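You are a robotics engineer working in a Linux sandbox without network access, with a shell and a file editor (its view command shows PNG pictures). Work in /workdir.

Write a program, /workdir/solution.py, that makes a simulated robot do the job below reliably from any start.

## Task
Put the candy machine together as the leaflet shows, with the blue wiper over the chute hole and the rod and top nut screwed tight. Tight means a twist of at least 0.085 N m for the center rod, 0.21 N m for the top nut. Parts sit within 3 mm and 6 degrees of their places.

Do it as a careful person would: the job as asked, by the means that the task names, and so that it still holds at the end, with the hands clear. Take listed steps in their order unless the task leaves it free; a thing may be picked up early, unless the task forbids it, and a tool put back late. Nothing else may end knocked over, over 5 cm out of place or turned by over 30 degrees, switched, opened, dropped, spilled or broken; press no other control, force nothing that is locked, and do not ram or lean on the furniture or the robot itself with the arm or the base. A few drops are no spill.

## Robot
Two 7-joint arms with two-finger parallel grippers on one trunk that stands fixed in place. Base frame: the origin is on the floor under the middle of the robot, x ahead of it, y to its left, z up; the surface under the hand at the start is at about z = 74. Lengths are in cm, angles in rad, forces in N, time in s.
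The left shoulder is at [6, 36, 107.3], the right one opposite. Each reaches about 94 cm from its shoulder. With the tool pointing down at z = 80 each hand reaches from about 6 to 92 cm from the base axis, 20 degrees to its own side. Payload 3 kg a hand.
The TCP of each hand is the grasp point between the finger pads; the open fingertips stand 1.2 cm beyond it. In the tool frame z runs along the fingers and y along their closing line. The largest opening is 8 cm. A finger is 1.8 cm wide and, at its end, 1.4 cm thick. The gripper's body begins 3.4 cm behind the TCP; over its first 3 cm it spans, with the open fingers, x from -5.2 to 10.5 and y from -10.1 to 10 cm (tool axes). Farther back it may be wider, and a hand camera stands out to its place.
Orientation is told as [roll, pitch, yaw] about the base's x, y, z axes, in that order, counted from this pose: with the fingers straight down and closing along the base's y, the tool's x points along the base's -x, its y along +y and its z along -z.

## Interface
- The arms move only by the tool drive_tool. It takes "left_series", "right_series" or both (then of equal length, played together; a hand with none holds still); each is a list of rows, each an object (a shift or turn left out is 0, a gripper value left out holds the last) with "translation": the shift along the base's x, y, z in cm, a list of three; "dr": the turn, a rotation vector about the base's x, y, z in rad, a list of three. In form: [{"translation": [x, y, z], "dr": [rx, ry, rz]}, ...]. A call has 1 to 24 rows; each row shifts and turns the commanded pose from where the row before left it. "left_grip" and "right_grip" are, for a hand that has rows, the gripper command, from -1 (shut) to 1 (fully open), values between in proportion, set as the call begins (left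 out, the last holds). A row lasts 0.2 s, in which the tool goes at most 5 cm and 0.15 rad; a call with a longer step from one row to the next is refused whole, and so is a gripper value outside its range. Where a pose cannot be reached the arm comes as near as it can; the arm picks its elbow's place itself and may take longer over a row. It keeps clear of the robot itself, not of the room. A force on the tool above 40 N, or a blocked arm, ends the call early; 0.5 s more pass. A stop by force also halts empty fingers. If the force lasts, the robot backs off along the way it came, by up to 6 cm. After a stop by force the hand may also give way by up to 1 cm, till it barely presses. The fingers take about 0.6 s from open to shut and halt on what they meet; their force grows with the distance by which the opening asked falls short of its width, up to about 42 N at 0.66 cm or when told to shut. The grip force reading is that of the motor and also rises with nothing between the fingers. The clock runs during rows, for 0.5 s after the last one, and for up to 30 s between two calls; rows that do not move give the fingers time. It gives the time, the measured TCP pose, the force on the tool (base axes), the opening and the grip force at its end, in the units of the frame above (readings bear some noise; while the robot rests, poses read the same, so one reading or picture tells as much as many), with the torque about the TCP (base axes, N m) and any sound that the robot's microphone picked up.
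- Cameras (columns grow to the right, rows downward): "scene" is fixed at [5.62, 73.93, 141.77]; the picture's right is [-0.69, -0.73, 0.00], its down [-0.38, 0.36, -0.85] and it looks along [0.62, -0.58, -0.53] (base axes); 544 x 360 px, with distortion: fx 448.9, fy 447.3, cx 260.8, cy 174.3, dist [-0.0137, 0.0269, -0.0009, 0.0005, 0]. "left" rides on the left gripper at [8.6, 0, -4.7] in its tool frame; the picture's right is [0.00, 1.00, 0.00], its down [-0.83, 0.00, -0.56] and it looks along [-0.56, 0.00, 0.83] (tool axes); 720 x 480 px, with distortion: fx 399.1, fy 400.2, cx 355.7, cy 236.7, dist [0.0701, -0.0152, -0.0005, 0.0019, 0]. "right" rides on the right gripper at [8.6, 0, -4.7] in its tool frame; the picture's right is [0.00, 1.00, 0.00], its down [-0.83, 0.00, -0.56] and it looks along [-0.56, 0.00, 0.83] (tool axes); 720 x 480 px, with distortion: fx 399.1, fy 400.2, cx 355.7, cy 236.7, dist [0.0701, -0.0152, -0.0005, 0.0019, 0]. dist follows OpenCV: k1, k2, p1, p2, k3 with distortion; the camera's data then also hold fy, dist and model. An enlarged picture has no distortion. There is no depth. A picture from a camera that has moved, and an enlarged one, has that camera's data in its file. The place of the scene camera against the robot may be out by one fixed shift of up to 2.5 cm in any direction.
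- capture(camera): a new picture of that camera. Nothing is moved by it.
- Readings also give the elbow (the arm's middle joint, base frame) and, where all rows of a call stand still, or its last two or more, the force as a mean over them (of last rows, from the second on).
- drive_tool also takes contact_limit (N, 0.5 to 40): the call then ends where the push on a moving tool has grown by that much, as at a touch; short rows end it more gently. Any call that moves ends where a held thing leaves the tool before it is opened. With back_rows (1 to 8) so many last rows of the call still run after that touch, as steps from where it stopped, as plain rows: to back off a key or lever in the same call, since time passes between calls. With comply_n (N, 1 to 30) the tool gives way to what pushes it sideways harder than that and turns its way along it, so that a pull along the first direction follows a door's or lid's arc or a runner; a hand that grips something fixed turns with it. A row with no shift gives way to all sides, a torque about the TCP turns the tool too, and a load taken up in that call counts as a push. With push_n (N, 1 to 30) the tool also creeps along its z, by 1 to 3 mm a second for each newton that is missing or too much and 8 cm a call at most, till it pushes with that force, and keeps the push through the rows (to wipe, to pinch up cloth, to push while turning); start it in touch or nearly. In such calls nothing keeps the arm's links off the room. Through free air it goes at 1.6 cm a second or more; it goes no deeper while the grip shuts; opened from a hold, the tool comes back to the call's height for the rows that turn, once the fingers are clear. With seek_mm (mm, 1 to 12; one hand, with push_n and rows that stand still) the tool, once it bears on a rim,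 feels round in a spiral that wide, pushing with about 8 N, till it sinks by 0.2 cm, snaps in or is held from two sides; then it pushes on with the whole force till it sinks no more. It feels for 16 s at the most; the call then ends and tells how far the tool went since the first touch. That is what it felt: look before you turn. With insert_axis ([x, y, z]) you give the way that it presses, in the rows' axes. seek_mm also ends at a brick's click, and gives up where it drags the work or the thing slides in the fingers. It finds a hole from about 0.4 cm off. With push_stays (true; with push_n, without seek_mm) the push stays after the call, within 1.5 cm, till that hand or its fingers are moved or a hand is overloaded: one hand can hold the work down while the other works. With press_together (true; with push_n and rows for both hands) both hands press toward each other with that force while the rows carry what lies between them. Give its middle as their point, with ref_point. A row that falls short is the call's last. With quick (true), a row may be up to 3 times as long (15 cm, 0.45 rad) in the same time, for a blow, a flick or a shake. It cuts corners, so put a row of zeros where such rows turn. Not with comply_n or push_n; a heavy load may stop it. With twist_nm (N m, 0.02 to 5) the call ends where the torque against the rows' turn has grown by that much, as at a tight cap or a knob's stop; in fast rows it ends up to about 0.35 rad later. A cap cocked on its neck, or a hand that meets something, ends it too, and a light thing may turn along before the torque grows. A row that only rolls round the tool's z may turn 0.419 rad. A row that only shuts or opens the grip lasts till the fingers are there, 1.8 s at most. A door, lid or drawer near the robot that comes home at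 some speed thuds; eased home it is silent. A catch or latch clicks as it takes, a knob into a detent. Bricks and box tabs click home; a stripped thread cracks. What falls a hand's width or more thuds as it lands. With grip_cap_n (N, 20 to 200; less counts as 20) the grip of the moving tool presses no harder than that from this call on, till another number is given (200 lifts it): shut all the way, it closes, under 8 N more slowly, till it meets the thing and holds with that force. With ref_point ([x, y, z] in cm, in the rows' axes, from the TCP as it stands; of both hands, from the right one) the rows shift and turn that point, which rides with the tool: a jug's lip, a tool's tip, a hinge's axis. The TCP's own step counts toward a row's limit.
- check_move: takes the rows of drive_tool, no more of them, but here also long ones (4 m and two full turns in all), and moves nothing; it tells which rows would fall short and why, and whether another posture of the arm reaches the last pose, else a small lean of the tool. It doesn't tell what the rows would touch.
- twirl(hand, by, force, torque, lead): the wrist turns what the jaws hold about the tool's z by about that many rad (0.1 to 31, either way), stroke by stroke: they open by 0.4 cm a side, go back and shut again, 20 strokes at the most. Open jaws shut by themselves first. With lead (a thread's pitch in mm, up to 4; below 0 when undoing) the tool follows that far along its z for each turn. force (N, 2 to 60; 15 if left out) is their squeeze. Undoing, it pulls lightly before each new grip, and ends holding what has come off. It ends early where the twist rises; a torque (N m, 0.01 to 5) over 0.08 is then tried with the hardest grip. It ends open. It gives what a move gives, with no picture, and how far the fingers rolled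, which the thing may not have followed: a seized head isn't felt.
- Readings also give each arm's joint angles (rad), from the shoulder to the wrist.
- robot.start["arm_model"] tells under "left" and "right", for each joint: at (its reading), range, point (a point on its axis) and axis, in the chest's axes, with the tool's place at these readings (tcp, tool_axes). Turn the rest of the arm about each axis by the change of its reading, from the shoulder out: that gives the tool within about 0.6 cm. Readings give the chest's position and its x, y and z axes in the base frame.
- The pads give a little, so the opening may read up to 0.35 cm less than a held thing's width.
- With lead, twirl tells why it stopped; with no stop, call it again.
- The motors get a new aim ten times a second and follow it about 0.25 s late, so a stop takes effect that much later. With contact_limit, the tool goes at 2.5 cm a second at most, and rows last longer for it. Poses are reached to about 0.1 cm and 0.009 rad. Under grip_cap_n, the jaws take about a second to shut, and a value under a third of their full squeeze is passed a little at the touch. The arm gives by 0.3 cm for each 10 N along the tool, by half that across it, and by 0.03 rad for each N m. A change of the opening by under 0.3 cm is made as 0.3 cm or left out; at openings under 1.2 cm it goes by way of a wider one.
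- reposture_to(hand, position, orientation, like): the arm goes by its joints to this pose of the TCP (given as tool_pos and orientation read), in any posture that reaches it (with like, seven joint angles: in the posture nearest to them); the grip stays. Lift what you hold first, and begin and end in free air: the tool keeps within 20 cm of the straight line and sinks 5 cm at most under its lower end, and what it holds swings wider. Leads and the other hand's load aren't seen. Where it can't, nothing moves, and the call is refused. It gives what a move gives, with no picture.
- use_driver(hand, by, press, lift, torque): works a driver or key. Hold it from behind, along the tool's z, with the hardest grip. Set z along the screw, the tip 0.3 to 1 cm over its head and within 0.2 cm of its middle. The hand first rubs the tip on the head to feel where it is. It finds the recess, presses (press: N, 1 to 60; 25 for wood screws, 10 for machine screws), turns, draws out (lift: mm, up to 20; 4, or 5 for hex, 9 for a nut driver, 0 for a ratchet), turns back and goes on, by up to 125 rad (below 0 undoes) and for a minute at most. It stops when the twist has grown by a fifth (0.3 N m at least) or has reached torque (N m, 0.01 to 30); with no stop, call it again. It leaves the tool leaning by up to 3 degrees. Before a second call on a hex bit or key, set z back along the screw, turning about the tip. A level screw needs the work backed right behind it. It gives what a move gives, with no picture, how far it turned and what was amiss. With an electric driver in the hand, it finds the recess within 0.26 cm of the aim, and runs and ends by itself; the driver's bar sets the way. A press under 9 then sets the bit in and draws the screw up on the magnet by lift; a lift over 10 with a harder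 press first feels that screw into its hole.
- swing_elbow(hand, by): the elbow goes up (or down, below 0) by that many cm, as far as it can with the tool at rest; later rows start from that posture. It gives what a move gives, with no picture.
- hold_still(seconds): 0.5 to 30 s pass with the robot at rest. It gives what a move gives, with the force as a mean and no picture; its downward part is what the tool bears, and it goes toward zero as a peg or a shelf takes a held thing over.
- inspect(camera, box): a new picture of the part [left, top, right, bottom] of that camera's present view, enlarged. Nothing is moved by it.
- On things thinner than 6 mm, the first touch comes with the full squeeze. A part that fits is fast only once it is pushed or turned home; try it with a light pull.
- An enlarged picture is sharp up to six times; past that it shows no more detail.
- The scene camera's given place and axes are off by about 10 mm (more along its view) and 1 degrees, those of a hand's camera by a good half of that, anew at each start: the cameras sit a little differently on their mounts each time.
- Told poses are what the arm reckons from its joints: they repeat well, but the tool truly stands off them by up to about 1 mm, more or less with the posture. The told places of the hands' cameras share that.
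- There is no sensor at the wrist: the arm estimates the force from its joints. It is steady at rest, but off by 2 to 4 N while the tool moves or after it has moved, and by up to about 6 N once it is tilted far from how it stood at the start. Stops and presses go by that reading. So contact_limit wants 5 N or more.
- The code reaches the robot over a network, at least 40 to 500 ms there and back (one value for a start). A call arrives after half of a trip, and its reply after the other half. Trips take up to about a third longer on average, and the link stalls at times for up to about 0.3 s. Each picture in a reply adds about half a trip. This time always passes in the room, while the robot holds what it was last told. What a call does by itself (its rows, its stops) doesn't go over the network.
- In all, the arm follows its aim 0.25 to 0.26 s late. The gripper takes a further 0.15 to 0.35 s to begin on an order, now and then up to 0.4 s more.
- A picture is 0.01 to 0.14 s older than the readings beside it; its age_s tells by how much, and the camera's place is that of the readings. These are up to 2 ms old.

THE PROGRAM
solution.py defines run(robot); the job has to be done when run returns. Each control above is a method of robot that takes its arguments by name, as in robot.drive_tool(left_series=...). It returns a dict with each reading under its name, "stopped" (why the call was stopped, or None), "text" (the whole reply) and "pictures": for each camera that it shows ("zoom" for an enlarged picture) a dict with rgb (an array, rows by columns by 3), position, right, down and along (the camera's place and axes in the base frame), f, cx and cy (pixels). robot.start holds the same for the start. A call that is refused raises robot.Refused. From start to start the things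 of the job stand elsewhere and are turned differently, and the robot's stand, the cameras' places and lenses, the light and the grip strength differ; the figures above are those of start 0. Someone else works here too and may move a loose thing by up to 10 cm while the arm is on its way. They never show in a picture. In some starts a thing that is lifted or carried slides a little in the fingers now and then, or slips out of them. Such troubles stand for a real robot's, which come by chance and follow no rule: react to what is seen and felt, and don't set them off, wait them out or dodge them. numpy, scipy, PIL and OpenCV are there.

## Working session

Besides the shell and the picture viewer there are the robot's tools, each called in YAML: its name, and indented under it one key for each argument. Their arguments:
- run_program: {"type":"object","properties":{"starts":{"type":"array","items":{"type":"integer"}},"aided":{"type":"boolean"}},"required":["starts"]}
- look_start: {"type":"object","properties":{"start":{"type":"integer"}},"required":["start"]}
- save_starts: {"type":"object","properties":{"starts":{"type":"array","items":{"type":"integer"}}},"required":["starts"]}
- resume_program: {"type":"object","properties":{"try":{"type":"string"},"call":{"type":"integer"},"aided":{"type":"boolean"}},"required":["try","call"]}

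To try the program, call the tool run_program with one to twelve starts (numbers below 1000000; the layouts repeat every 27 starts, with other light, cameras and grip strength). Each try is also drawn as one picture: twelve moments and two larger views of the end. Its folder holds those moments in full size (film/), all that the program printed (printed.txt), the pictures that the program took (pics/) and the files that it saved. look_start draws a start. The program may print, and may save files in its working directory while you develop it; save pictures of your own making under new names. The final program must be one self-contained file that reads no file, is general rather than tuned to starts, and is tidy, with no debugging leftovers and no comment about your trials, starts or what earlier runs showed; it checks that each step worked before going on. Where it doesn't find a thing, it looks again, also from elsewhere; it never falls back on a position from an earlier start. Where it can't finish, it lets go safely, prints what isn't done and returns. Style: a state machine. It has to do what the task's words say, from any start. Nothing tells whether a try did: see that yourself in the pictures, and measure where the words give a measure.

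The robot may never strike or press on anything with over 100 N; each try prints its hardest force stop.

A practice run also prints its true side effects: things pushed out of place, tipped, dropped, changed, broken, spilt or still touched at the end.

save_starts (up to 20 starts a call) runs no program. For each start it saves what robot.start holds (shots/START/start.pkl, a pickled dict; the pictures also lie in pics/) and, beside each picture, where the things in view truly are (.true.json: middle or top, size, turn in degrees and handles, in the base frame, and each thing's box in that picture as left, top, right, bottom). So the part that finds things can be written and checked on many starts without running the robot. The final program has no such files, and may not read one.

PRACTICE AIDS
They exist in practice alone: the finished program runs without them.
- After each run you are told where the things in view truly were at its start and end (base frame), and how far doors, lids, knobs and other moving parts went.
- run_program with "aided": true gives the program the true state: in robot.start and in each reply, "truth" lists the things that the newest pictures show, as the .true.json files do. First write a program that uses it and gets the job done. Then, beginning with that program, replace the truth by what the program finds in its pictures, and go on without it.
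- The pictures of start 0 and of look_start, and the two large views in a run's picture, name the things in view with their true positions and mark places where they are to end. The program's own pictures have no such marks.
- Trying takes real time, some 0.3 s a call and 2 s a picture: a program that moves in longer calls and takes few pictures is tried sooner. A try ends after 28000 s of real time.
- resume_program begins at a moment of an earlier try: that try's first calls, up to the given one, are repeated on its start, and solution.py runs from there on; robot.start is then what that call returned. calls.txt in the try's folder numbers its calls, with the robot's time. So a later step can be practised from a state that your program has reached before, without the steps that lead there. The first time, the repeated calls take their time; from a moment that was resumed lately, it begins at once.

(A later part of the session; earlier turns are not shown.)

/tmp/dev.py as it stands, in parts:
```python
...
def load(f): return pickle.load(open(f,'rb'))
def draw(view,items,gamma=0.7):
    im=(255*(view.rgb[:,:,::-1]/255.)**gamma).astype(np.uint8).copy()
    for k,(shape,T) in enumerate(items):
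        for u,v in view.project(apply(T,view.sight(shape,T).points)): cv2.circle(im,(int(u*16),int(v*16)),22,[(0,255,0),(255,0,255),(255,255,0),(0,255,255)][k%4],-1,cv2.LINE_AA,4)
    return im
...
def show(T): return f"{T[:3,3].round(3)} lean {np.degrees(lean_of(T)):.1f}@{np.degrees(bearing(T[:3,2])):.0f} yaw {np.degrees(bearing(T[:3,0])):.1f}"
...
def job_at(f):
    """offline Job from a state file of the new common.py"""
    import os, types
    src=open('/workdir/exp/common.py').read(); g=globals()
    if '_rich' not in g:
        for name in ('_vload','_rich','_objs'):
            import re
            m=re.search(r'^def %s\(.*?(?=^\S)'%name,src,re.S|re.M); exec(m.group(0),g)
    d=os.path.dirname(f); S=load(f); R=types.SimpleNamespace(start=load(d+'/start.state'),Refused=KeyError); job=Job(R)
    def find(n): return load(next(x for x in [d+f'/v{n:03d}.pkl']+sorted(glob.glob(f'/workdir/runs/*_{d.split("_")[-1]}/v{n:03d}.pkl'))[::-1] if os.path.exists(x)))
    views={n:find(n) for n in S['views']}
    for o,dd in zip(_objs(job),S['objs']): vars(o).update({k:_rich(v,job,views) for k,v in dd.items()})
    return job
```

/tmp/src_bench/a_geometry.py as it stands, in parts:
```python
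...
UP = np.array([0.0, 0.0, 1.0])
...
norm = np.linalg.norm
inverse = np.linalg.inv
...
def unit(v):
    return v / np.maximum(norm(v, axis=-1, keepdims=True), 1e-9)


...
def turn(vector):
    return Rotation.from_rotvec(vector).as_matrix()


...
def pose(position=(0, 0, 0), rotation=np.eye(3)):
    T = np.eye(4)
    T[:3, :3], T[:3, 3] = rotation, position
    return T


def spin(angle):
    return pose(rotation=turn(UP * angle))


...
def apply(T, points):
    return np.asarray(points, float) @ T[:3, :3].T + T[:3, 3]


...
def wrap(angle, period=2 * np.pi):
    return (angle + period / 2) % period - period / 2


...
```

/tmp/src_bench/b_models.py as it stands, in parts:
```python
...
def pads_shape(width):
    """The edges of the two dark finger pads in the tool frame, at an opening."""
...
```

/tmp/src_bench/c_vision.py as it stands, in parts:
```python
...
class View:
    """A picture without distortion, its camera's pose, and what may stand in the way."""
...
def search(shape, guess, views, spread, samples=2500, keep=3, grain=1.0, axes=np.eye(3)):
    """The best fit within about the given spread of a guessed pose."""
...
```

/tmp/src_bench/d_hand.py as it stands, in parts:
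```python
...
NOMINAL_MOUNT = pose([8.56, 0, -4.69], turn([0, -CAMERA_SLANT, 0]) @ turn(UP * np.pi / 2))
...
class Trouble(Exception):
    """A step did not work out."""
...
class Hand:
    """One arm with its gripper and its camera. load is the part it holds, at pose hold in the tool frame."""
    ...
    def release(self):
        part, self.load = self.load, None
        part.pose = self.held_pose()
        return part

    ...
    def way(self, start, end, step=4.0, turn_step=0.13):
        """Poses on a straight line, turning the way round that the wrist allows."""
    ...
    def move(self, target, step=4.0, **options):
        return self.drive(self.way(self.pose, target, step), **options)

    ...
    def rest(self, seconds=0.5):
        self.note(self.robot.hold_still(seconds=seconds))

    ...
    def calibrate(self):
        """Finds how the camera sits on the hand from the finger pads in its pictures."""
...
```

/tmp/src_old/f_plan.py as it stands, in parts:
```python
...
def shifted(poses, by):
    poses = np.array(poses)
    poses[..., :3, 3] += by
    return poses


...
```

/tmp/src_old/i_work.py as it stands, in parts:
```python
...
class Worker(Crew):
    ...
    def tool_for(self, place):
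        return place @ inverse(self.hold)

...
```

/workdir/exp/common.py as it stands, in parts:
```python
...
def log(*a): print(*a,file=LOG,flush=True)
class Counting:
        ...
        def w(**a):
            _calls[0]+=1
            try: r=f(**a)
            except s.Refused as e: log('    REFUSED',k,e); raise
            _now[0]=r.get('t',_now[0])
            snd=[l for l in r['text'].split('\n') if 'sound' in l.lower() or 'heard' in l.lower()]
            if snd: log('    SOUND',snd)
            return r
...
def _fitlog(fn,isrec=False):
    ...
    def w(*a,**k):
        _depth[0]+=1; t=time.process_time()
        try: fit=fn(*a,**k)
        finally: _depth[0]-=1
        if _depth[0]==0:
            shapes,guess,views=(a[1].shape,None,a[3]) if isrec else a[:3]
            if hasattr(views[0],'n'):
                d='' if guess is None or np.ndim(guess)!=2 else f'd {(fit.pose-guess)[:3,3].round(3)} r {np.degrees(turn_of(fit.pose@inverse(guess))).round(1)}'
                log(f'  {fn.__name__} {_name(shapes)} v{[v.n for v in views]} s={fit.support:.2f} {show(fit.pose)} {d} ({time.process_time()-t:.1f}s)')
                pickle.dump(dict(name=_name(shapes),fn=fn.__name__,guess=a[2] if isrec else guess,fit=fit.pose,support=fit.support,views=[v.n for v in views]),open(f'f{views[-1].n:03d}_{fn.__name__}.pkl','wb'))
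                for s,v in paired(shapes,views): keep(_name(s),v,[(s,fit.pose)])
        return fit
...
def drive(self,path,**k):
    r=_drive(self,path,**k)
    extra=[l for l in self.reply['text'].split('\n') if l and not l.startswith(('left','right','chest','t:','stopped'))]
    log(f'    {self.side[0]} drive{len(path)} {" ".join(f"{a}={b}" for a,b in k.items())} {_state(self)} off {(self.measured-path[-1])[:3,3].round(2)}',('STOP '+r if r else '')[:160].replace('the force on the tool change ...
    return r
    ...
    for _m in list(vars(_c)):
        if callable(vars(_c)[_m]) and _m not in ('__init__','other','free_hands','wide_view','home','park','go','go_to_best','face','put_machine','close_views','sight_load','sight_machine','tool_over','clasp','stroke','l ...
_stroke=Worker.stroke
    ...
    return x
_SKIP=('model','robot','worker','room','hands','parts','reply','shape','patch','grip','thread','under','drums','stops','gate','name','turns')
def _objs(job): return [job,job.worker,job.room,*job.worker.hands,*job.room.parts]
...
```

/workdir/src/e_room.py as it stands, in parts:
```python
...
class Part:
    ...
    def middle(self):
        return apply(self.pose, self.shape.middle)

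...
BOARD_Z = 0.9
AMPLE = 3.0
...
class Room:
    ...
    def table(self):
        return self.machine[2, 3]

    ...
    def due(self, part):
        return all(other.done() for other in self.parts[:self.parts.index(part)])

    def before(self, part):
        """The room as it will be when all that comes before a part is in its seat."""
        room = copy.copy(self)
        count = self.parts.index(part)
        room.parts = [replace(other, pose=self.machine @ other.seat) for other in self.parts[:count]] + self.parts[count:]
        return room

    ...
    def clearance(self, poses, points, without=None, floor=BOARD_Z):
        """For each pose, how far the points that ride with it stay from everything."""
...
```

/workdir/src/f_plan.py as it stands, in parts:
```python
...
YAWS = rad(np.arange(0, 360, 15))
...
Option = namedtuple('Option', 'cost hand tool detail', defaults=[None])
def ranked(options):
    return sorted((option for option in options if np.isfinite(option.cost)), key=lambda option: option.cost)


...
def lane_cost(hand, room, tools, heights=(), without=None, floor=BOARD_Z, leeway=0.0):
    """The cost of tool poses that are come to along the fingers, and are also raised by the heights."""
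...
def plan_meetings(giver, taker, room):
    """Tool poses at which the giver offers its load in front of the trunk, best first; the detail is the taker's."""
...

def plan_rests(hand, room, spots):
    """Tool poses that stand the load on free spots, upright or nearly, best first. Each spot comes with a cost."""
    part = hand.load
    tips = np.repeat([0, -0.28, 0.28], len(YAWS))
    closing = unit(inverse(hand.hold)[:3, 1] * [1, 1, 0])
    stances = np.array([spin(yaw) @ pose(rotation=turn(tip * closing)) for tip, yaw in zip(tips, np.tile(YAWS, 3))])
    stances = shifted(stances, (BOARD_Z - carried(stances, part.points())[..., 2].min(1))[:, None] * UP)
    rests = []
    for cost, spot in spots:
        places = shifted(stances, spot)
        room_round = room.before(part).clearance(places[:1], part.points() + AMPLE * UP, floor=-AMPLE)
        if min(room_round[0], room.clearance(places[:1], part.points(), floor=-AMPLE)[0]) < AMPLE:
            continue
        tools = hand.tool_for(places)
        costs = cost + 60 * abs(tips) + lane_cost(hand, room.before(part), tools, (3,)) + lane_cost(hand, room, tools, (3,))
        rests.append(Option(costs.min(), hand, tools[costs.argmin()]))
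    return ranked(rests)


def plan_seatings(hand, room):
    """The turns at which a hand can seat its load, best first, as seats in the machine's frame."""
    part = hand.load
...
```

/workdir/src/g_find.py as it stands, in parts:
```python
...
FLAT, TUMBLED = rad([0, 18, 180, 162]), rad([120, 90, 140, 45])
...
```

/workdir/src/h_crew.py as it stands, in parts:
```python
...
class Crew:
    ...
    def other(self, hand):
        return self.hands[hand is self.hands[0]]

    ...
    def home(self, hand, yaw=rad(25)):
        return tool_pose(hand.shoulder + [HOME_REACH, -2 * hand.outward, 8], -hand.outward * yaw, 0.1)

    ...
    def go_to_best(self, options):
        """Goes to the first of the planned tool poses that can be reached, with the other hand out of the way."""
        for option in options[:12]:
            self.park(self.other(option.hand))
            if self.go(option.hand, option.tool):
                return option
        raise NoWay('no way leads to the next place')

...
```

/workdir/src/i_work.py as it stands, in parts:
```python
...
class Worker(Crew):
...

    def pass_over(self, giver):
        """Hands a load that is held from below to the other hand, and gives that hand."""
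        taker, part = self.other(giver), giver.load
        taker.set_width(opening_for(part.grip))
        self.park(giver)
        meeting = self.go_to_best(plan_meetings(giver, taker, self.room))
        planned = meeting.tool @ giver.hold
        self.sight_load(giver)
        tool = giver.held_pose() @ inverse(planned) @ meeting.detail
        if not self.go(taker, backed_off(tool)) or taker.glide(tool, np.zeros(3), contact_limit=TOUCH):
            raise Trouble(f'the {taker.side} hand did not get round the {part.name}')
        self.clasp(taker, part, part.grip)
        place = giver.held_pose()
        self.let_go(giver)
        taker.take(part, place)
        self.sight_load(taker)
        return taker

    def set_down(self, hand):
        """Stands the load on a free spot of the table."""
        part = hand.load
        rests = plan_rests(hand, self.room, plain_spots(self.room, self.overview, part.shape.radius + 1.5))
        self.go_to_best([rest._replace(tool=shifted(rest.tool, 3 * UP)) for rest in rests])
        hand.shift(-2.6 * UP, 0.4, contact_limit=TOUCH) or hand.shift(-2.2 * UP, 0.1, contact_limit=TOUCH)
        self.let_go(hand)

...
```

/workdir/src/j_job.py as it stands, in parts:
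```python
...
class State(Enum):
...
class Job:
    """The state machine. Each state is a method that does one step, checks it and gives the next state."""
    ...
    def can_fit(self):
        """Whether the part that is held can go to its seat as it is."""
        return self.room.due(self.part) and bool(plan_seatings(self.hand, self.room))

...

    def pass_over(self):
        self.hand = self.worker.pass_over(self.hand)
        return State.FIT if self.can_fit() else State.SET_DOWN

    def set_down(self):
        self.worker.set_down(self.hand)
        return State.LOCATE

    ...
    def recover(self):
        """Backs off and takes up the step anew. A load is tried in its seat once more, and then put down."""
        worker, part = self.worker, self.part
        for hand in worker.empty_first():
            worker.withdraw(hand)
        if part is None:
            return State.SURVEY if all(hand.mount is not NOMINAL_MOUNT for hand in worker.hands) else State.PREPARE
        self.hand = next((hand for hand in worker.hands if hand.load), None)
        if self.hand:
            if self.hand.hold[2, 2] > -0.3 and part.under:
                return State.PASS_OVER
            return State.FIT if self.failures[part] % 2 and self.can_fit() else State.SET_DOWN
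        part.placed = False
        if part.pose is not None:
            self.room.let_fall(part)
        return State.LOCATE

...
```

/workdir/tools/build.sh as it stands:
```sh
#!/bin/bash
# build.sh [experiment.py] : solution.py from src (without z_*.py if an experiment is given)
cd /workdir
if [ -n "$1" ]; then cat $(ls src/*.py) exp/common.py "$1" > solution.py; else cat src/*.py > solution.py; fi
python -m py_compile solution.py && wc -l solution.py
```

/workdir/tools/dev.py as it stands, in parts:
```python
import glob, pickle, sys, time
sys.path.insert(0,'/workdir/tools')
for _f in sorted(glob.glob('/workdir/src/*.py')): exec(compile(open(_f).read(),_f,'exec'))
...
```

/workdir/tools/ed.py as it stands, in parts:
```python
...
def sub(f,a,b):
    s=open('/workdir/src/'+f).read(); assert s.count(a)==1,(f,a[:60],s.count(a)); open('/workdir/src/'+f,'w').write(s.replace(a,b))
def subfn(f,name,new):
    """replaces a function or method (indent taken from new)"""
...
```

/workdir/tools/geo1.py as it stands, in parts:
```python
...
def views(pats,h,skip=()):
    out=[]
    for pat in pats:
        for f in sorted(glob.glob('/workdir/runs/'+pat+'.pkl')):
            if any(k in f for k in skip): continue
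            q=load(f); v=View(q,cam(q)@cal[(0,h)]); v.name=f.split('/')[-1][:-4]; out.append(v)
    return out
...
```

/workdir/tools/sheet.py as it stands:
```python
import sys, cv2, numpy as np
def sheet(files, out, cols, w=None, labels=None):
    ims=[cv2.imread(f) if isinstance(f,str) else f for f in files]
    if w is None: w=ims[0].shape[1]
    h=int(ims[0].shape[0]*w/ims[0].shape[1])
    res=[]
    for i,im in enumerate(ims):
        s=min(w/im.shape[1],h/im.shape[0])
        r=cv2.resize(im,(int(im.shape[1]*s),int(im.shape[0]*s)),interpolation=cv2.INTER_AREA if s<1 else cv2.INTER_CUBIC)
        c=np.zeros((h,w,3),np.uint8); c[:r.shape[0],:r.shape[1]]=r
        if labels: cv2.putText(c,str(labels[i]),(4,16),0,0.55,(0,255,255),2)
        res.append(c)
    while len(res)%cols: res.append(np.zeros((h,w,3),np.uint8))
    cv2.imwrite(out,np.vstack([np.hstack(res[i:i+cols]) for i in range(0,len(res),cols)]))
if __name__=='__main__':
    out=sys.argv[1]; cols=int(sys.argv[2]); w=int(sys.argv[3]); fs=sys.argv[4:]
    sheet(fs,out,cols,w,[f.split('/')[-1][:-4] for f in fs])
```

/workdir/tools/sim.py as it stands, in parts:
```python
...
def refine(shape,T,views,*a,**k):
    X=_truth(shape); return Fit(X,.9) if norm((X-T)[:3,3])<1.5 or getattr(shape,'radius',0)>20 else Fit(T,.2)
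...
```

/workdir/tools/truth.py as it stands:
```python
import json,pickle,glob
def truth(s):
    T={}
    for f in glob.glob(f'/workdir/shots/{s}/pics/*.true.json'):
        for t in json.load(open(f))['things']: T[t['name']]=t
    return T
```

```bash
cd /workdir && cat > /tmp/e.py <<'EOF'
import sys; sys.path.insert(0,'/workdir/tools')
from ed import *
subfn('f_plan.py','plan_rests','''
def plan_rests(hand, room, spots):
    """Tool poses that put the load on free spots, as nearly upright as can be, best first. Each spot comes with a cost."""
    part, later = hand.load, room.before(hand.load)
    closing, points = unit(inverse(hand.hold)[:3, 1] * [1, 1, 0]), part.points()
    for tip in sorted(YAWS, key=lambda tip: 6 * abs(np.sin(tip)) + abs(wrap(tip))):
        stances = np.array([spin(yaw) @ pose(rotation=turn(tip * closing)) @ pose(-part.shape.middle) for yaw in YAWS])
        stances = shifted(stances, (BOARD_Z - apply(stances[0], points)[:, 2].min()) * UP)
        rests = []
        for cost, spot in spots:
            places = shifted(stances, spot)
            tools = hand.tool_for(places)
            costs = cost + lane_cost(hand, later, tools, (3,)) + lane_cost(hand, room, tools, (3,))
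            room_round = np.minimum(later.clearance(shifted(places, AMPLE * UP), points, floor=-AMPLE),
                                    room.clearance(places, points, floor=-AMPLE))
            costs[room_round < AMPLE] = np.inf
            rests.append(Option(costs.min(), hand, tools[costs.argmin()]))
        if ranked(rests):
            return ranked(rests)
    return []
''')
sub('i_work.py','def pass_over(self, giver):','def pass_over(self, giver, meetings):')
sub('i_work.py','meeting = self.go_to_best(plan_meetings(giver, taker, self.room))','meeting = self.go_to_best(meetings)')
sub('i_work.py','"""Stands the load on a free spot of the table."""','"""Puts the load on a free spot of the table."""')
subfn('j_job.py','pass_over','''
    def pass_over(self):
        meetings = plan_meetings(self.hand, self.worker.other(self.hand), self.room)
        if meetings:
            self.hand = self.worker.pass_over(self.hand, meetings)
        return State.FIT if self.can_fit() else State.SET_DOWN
''')
sub('j_job.py','''            if self.hand.hold[2, 2] > -0.3 and part.under:
                return State.PASS_OVER
            return State.FIT if self.failures[part] % 2 and self.can_fit() else State.SET_DOWN
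''','''            if self.failures[part] % 2 == 0:
                return State.SET_DOWN
            return State.FIT if self.can_fit() else State.PASS_OVER if self.hand.hold[2, 2] > -0.3 else State.SET_DOWN
''')
sub('j_job.py',"A load is tried in its seat once more, and then put down.","A load gets one more try, and is then put down.")
EOF
python /tmp/e.py; export OMP_NUM_THREADS=1 OPENBLAS_NUM_THREADS=1; timeout 570 tools/py tools/sim.py 3,14,2,0 2 4 3 | grep -v "^    [A-Z_]* [a-z]*$"
```

```text
3/3 ok t=1513+68 e=3.5 (SURVEY  y=45 j=[-0.2  0.4  0.1  1.8 -0.1  0.9 -1.9]) sw=6 j2=-0.28 hh=9FIT lid right [ 50.  -7. 105.] out=3
14/3 ok t=1501+63 e=2.7 (PICK wiper y=49 j=[-0.1  0.6  0.   1.7  0.1  1.1 -0.9]) sw=5 j2=-0.20 hh=12FIT rod right [ 55.  -3. 110.] out=2
2/3 ok t=1535+56 e=0.8 (SURVEY  y=47 j=[-0.1  0.4  0.2  1.8 -0.2  0.9 -1.9]) sw=0 j2=-0.18 hh=8SET_DOWN nut right [ 56.  -6. 103.] out=2
0/3 FAIL t=415+39 e=1.5 (SURVEY  y=48 j=[-0.1  0.4  0.1  1.8 -0.1  0.9 -2. ]) sw=0 j2=-0.24 hh=20 out=6
    [FIT gear] dropped gear to [6. 6.] lean 124
    bring_out: no grasp suits the gear
    not done: the gear is not in its place
    not done: the wheel is not in its place
    not done: the wiper is not in its place
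    not done: the rod is not in its place
```

```bash
cd /workdir && cat > exp/inject.py <<'EOF'
_follow=Hand.follow; _todo={}; _rng=[None]
def follow(self,corners):
    if _rng[0] is None:
        s=self.robot.start; _rng[0]=np.random.default_rng(int(abs(s['left_tool_pos'][0]*1000+s['right_tool_pos'][1]*100)))
        _todo.update({n:1 for n in ['gear','rod',*_rng[0].choice(['lid','nut','dish','wiper'],1)]})
    if self.load and _todo.get(self.load.name) and _room[0].due(self.load):
        _todo[self.load.name]=0
        path=[T for a,b in itertools.pairwise([self.pose,*corners]) if not np.allclose(a,b) for T in self.way(a,b)]
        far=[i for i,T in enumerate(path) if norm((T-_room[0].machine)[:2,3])>22]
        k=int(_rng[0].uniform(0.3,1)*len(far)); self.drive(path[:k])
        part=self.release(); log('INJECT drop',part.name,apply(inverse(_room[0].machine),part.middle()).round(0))
        self.drive(path[k:k+1],**{self.side+'_grip':min(2*(self.width+1.5)/8-1,1)}); self.rest(2)
        raise Trouble(f'the {part.name} slipped out of the fingers (injected)')
    return _follow(self,corners)
Hand.follow=follow
EOF
python - <<'EOF'
s=open('/workdir/exp/common.py').read()
s=s.replace("guess=a[2] if isrec else guess","guess=tuple(a[2])[:2] if isrec and a[2] is not None else guess")
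s=s.replace("'close_views','sight_load'","'close_views','empty_first','views_round','find_parts','sight_load'")
s=s.replace("'patch','grip'","'patch','lying','grip'")
open('/workdir/exp/common.py','w').write(s)
EOF
tools/build.sh exp/inject.py
```

```text
2408 solution.py
```

run_program:
  starts: [82,17,26,23]

```text
start 82: the program ran to its end; ended at 72 s after 86 calls; force stops 0; side effects: none; picture: runs/025_start82/film.png
truly, at the start (base frame, cm): drive gear middle [37.9, -44.6, 76.0], turned -150.0 degrees; portion wheel middle [46.9, -53.5, 76.1], turned 93.0 degrees; wiper middle [26.7, -63.3, 75.8], turned -41.0 degrees; globe middle [87.2, -8.7, 80.5], turned 85.0 degrees; globe lid middle [69.4, -18.8, 75.7], turned -92.0 degrees; catch dish middle [81.9, -26.9, 75.9], turned -79.0 degrees; center rod middle [35.4, -67.9, 80.3], turned -50.0 degrees; top nut middle [33.5, -71.7, 76.0], turned 102.0 degrees; candy machine handle middle [58.3, -46.4, 78.1], turned to -720.0 degrees (shut -720.0, open 720.0); wheel board middle [40.7, -57.0, 75.1], turned -140.0 degrees; candy machine base middle [60.8, -39.3, 80.5], turned -135.0 degrees
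truly, at the end (base frame, cm): drive gear middle [37.9, -44.6, 76.0], turned -150.0 degrees; portion wheel middle [46.9, -53.5, 76.1], turned 93.0 degrees; wiper middle [26.7, -63.3, 75.8], turned -41.0 degrees; globe middle [87.2, -8.7, 80.5], turned 85.0 degrees; globe lid middle [69.4, -18.8, 75.7], turned -92.0 degrees; catch dish middle [81.9, -26.9, 75.9], turned -79.0 degrees; center rod middle [35.4, -67.9, 80.3], turned -50.0 degrees; top nut middle [33.5, -71.7, 76.0], turned 102.0 degrees; candy machine base middle [60.8, -39.3, 80.5], turned -135.0 degrees; candy machine handle middle [58.3, -46.4, 78.1], turned to -720.0 degrees (shut -720.0, open 720.0); candy machine leaflet middle [77.2, -55.5, 87.3], turned -133.0 degrees
truly, parts that move: candy machine handle turns from -720 (shut) to 720 (open) degrees: -720 at the start, -720 to -720 on the way, -720 at the end
prepare: the left camera does not show its fingers
prepare: the left camera does not show its fingers
prepare: the left camera does not show its fingers
prepare: the left camera does not show its fingers
prepare: the left camera does not show its fingers
prepare: the left camera does not show its fingers
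prepare: the left camera does not show its fingers
not done: the gear is not in its place
not done: the wheel is not in its place
not done: the wiper is not in its place
not done: the rod is not in its place
not done: the globe is not in its place
not done: the lid is not in its place
not done: the nut is not in its place
not done: the dish is not in its place

start 17: the program ran to its end; ended at 1359 s after 886 calls; force stops 0; side effects: none; picture: runs/025_start17/film.png
truly, at the start (base frame, cm): drive gear middle [61.9, -23.9, 76.1], turned 80.0 degrees; portion wheel middle [72.9, -15.2, 76.1], turned 158.0 degrees; wiper middle [63.6, -36.2, 75.8], turned -100.0 degrees; globe middle [69.7, 44.6, 80.5], turned 51.0 degrees; globe lid middle [77.4, 27.8, 75.7], turned -36.0 degrees; catch dish middle [62.9, 25.1, 75.9], turned 175.0 degrees; center rod middle [77.7, -35.8, 80.3], turned -1.0 degrees; top nut middle [78.6, -31.2, 76.0], turned 98.0 degrees; candy machine base middle [70.8, 5.2, 80.5], turned -90.0 degrees; globe board middle [68.1, 30.8, 74.4], turned -98.0 degrees; candy machine handle middle [74.0, -1.6, 78.1], turned to -720.0 degrees (shut -720.0, open 720.0); candy machine leaflet middle [94.9, 3.1, 87.3], turned -89.0 degrees
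truly, at the end (base frame, cm): drive gear middle [74.0, 5.2, 82.4], turned 150.0 degrees; portion wheel middle [73.9, 5.2, 83.0], turned -90.0 degrees; wiper middle [72.5, 5.2, 85.1], turned -92.0 degrees; globe middle [74.0, 5.2, 89.2], turned -100.0 degrees; globe lid middle [74.0, 5.2, 95.0], turned 166.0 degrees; catch dish middle [64.5, 5.3, 76.0], turned 71.0 degrees; center rod middle [74.0, 5.2, 91.5], turned 25.0 degrees; top nut middle [74.0, 5.2, 96.9], turned 70.0 degrees; globe board middle [68.1, 30.8, 74.4], turned -98.0 degrees; wheel board middle [72.8, -24.7, 75.1], turned -91.0 degrees
truly, parts that move: candy machine handle turns from -720 (shut) to 720 (open) degrees: -720 at the start, -720 to -720 on the way, -720 at the end
fit: the gear slipped out of the fingers (injected)
fit: the rod slipped out of the fingers (injected)
fit: the nut slipped out of the fingers (injected)

start 26: the program ran to its end; ended at 1580 s after 1005 calls; force stops 0; side effects: none; picture: runs/025_start26/film.png
truly, at the start (base frame, cm): drive gear middle [69.7, -25.7, 76.3], turned 7.0 degrees; portion wheel middle [75.4, -10.3, 76.1], turned 20.0 degrees; wiper middle [63.7, -9.2, 75.8], turned -92.0 degrees; globe middle [73.0, 35.3, 80.5], turned 80.0 degrees; globe lid middle [76.9, 18.6, 75.7], turned -105.0 degrees; catch dish middle [60.0, 23.4, 75.6], turned 90.0 degrees; center rod middle [75.3, -32.6, 80.3], turned -5.0 degrees; top nut middle [78.9, -22.2, 76.0], turned 161.0 degrees; candy machine base middle [70.8, 5.2, 80.5], turned -90.0 degrees; globe board middle [70.5, 31.4, 74.4], turned -86.0 degrees; candy machine handle middle [74.0, -1.6, 78.1], turned to -720.0 degrees (shut -720.0, open 720.0); wheel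 board middle [71.3, -21.3, 75.1], turned -95.0 degrees
truly, at the end (base frame, cm): drive gear middle [74.0, 5.2, 82.4], turned 150.0 degrees; portion wheel middle [74.0, 5.2, 83.0], turned 30.0 degrees; wiper middle [72.4, 5.2, 85.1], turned -91.0 degrees; globe middle [74.0, 5.2, 89.2], turned -55.0 degrees; globe lid middle [74.0, 5.2, 95.0], turned 141.0 degrees; catch dish middle [64.5, 5.3, 76.0], turned -119.0 degrees; center rod middle [74.0, 5.2, 91.5], turned 178.0 degrees; top nut middle [74.0, 5.2, 96.9], turned -156.0 degrees; globe board middle [70.5, 31.4, 74.4], turned -86.0 degrees; wheel board middle [71.3, -21.3, 75.1], turned -95.0 degrees
truly, parts that move: candy machine handle turns from -720 (shut) to 720 (open) degrees: -720 at the start, -720 to -720 on the way, -720 at the end
fit: the gear slipped out of the fingers (injected)
pick: the fingers missed the gear
fit: the wheel slipped out of the fingers
fit: the rod slipped out of the fingers (injected)
fit: the globe slipped out of the fingers
fit: the lid slipped out of the fingers (injected)

start 23: the program ran to its end; ended at 1582 s after 880 calls; force stops 0; side effects: none; picture: runs/025_start23/film.png
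truly, at the start (base frame, cm): drive gear middle [60.4, -19.2, 76.2], turned -165.0 degrees; portion wheel middle [73.0, -14.3, 76.1], turned 63.0 degrees; wiper middle [80.4, -31.6, 75.8], turned 82.0 degrees; globe middle [80.9, 37.8, 80.4], turned -6.0 degrees; globe lid middle [69.8, 17.9, 75.7], turned 60.0 degrees; catch dish middle [59.2, 27.9, 75.5], turned 62.0 degrees; center rod middle [75.0, -35.9, 80.3], turned -4.0 degrees; top nut middle [61.7, -10.8, 76.0], turned -14.0 degrees; wheel board middle [70.7, -24.6, 75.1], turned -94.0 degrees; candy machine base middle [70.8, 0.2, 80.5], turned -90.0 degrees; candy machine handle middle [74.0, -6.6, 78.1], turned to -720.0 degrees (shut -720.0, open 720.0); globe board middle [70.6, 30.3, 74.4], turned -81.0 degrees
truly, at the end (base frame, cm): drive gear middle [74.1, 0.2, 82.4], turned 29.0 degrees; portion wheel middle [74.0, 0.2, 83.0], turned -91.0 degrees; wiper middle [72.5, 0.2, 85.1], turned -91.0 degrees; globe middle [74.0, 0.1, 89.2], turned -6.0 degrees; globe lid middle [74.0, 0.1, 95.0], turned -79.0 degrees; catch dish middle [64.6, 0.3, 76.0], turned -133.0 degrees; center rod middle [74.0, 0.2, 91.5], turned -169.0 degrees; top nut middle [74.0, 0.2, 96.9], turned 150.0 degrees; globe board middle [70.6, 30.3, 74.4], turned -81.0 degrees; wheel board middle [70.7, -24.6, 75.1], turned -94.0 degrees
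truly, parts that move: candy machine handle turns from -720 (shut) to 720 (open) degrees: -720 at the start, -720 to -720 on the way, -720 at the end
fit: the gear slipped out of the fingers (injected)
fit: the wiper slipped out of the fingers (injected)
fit: the rod slipped out of the fingers (injected)
```

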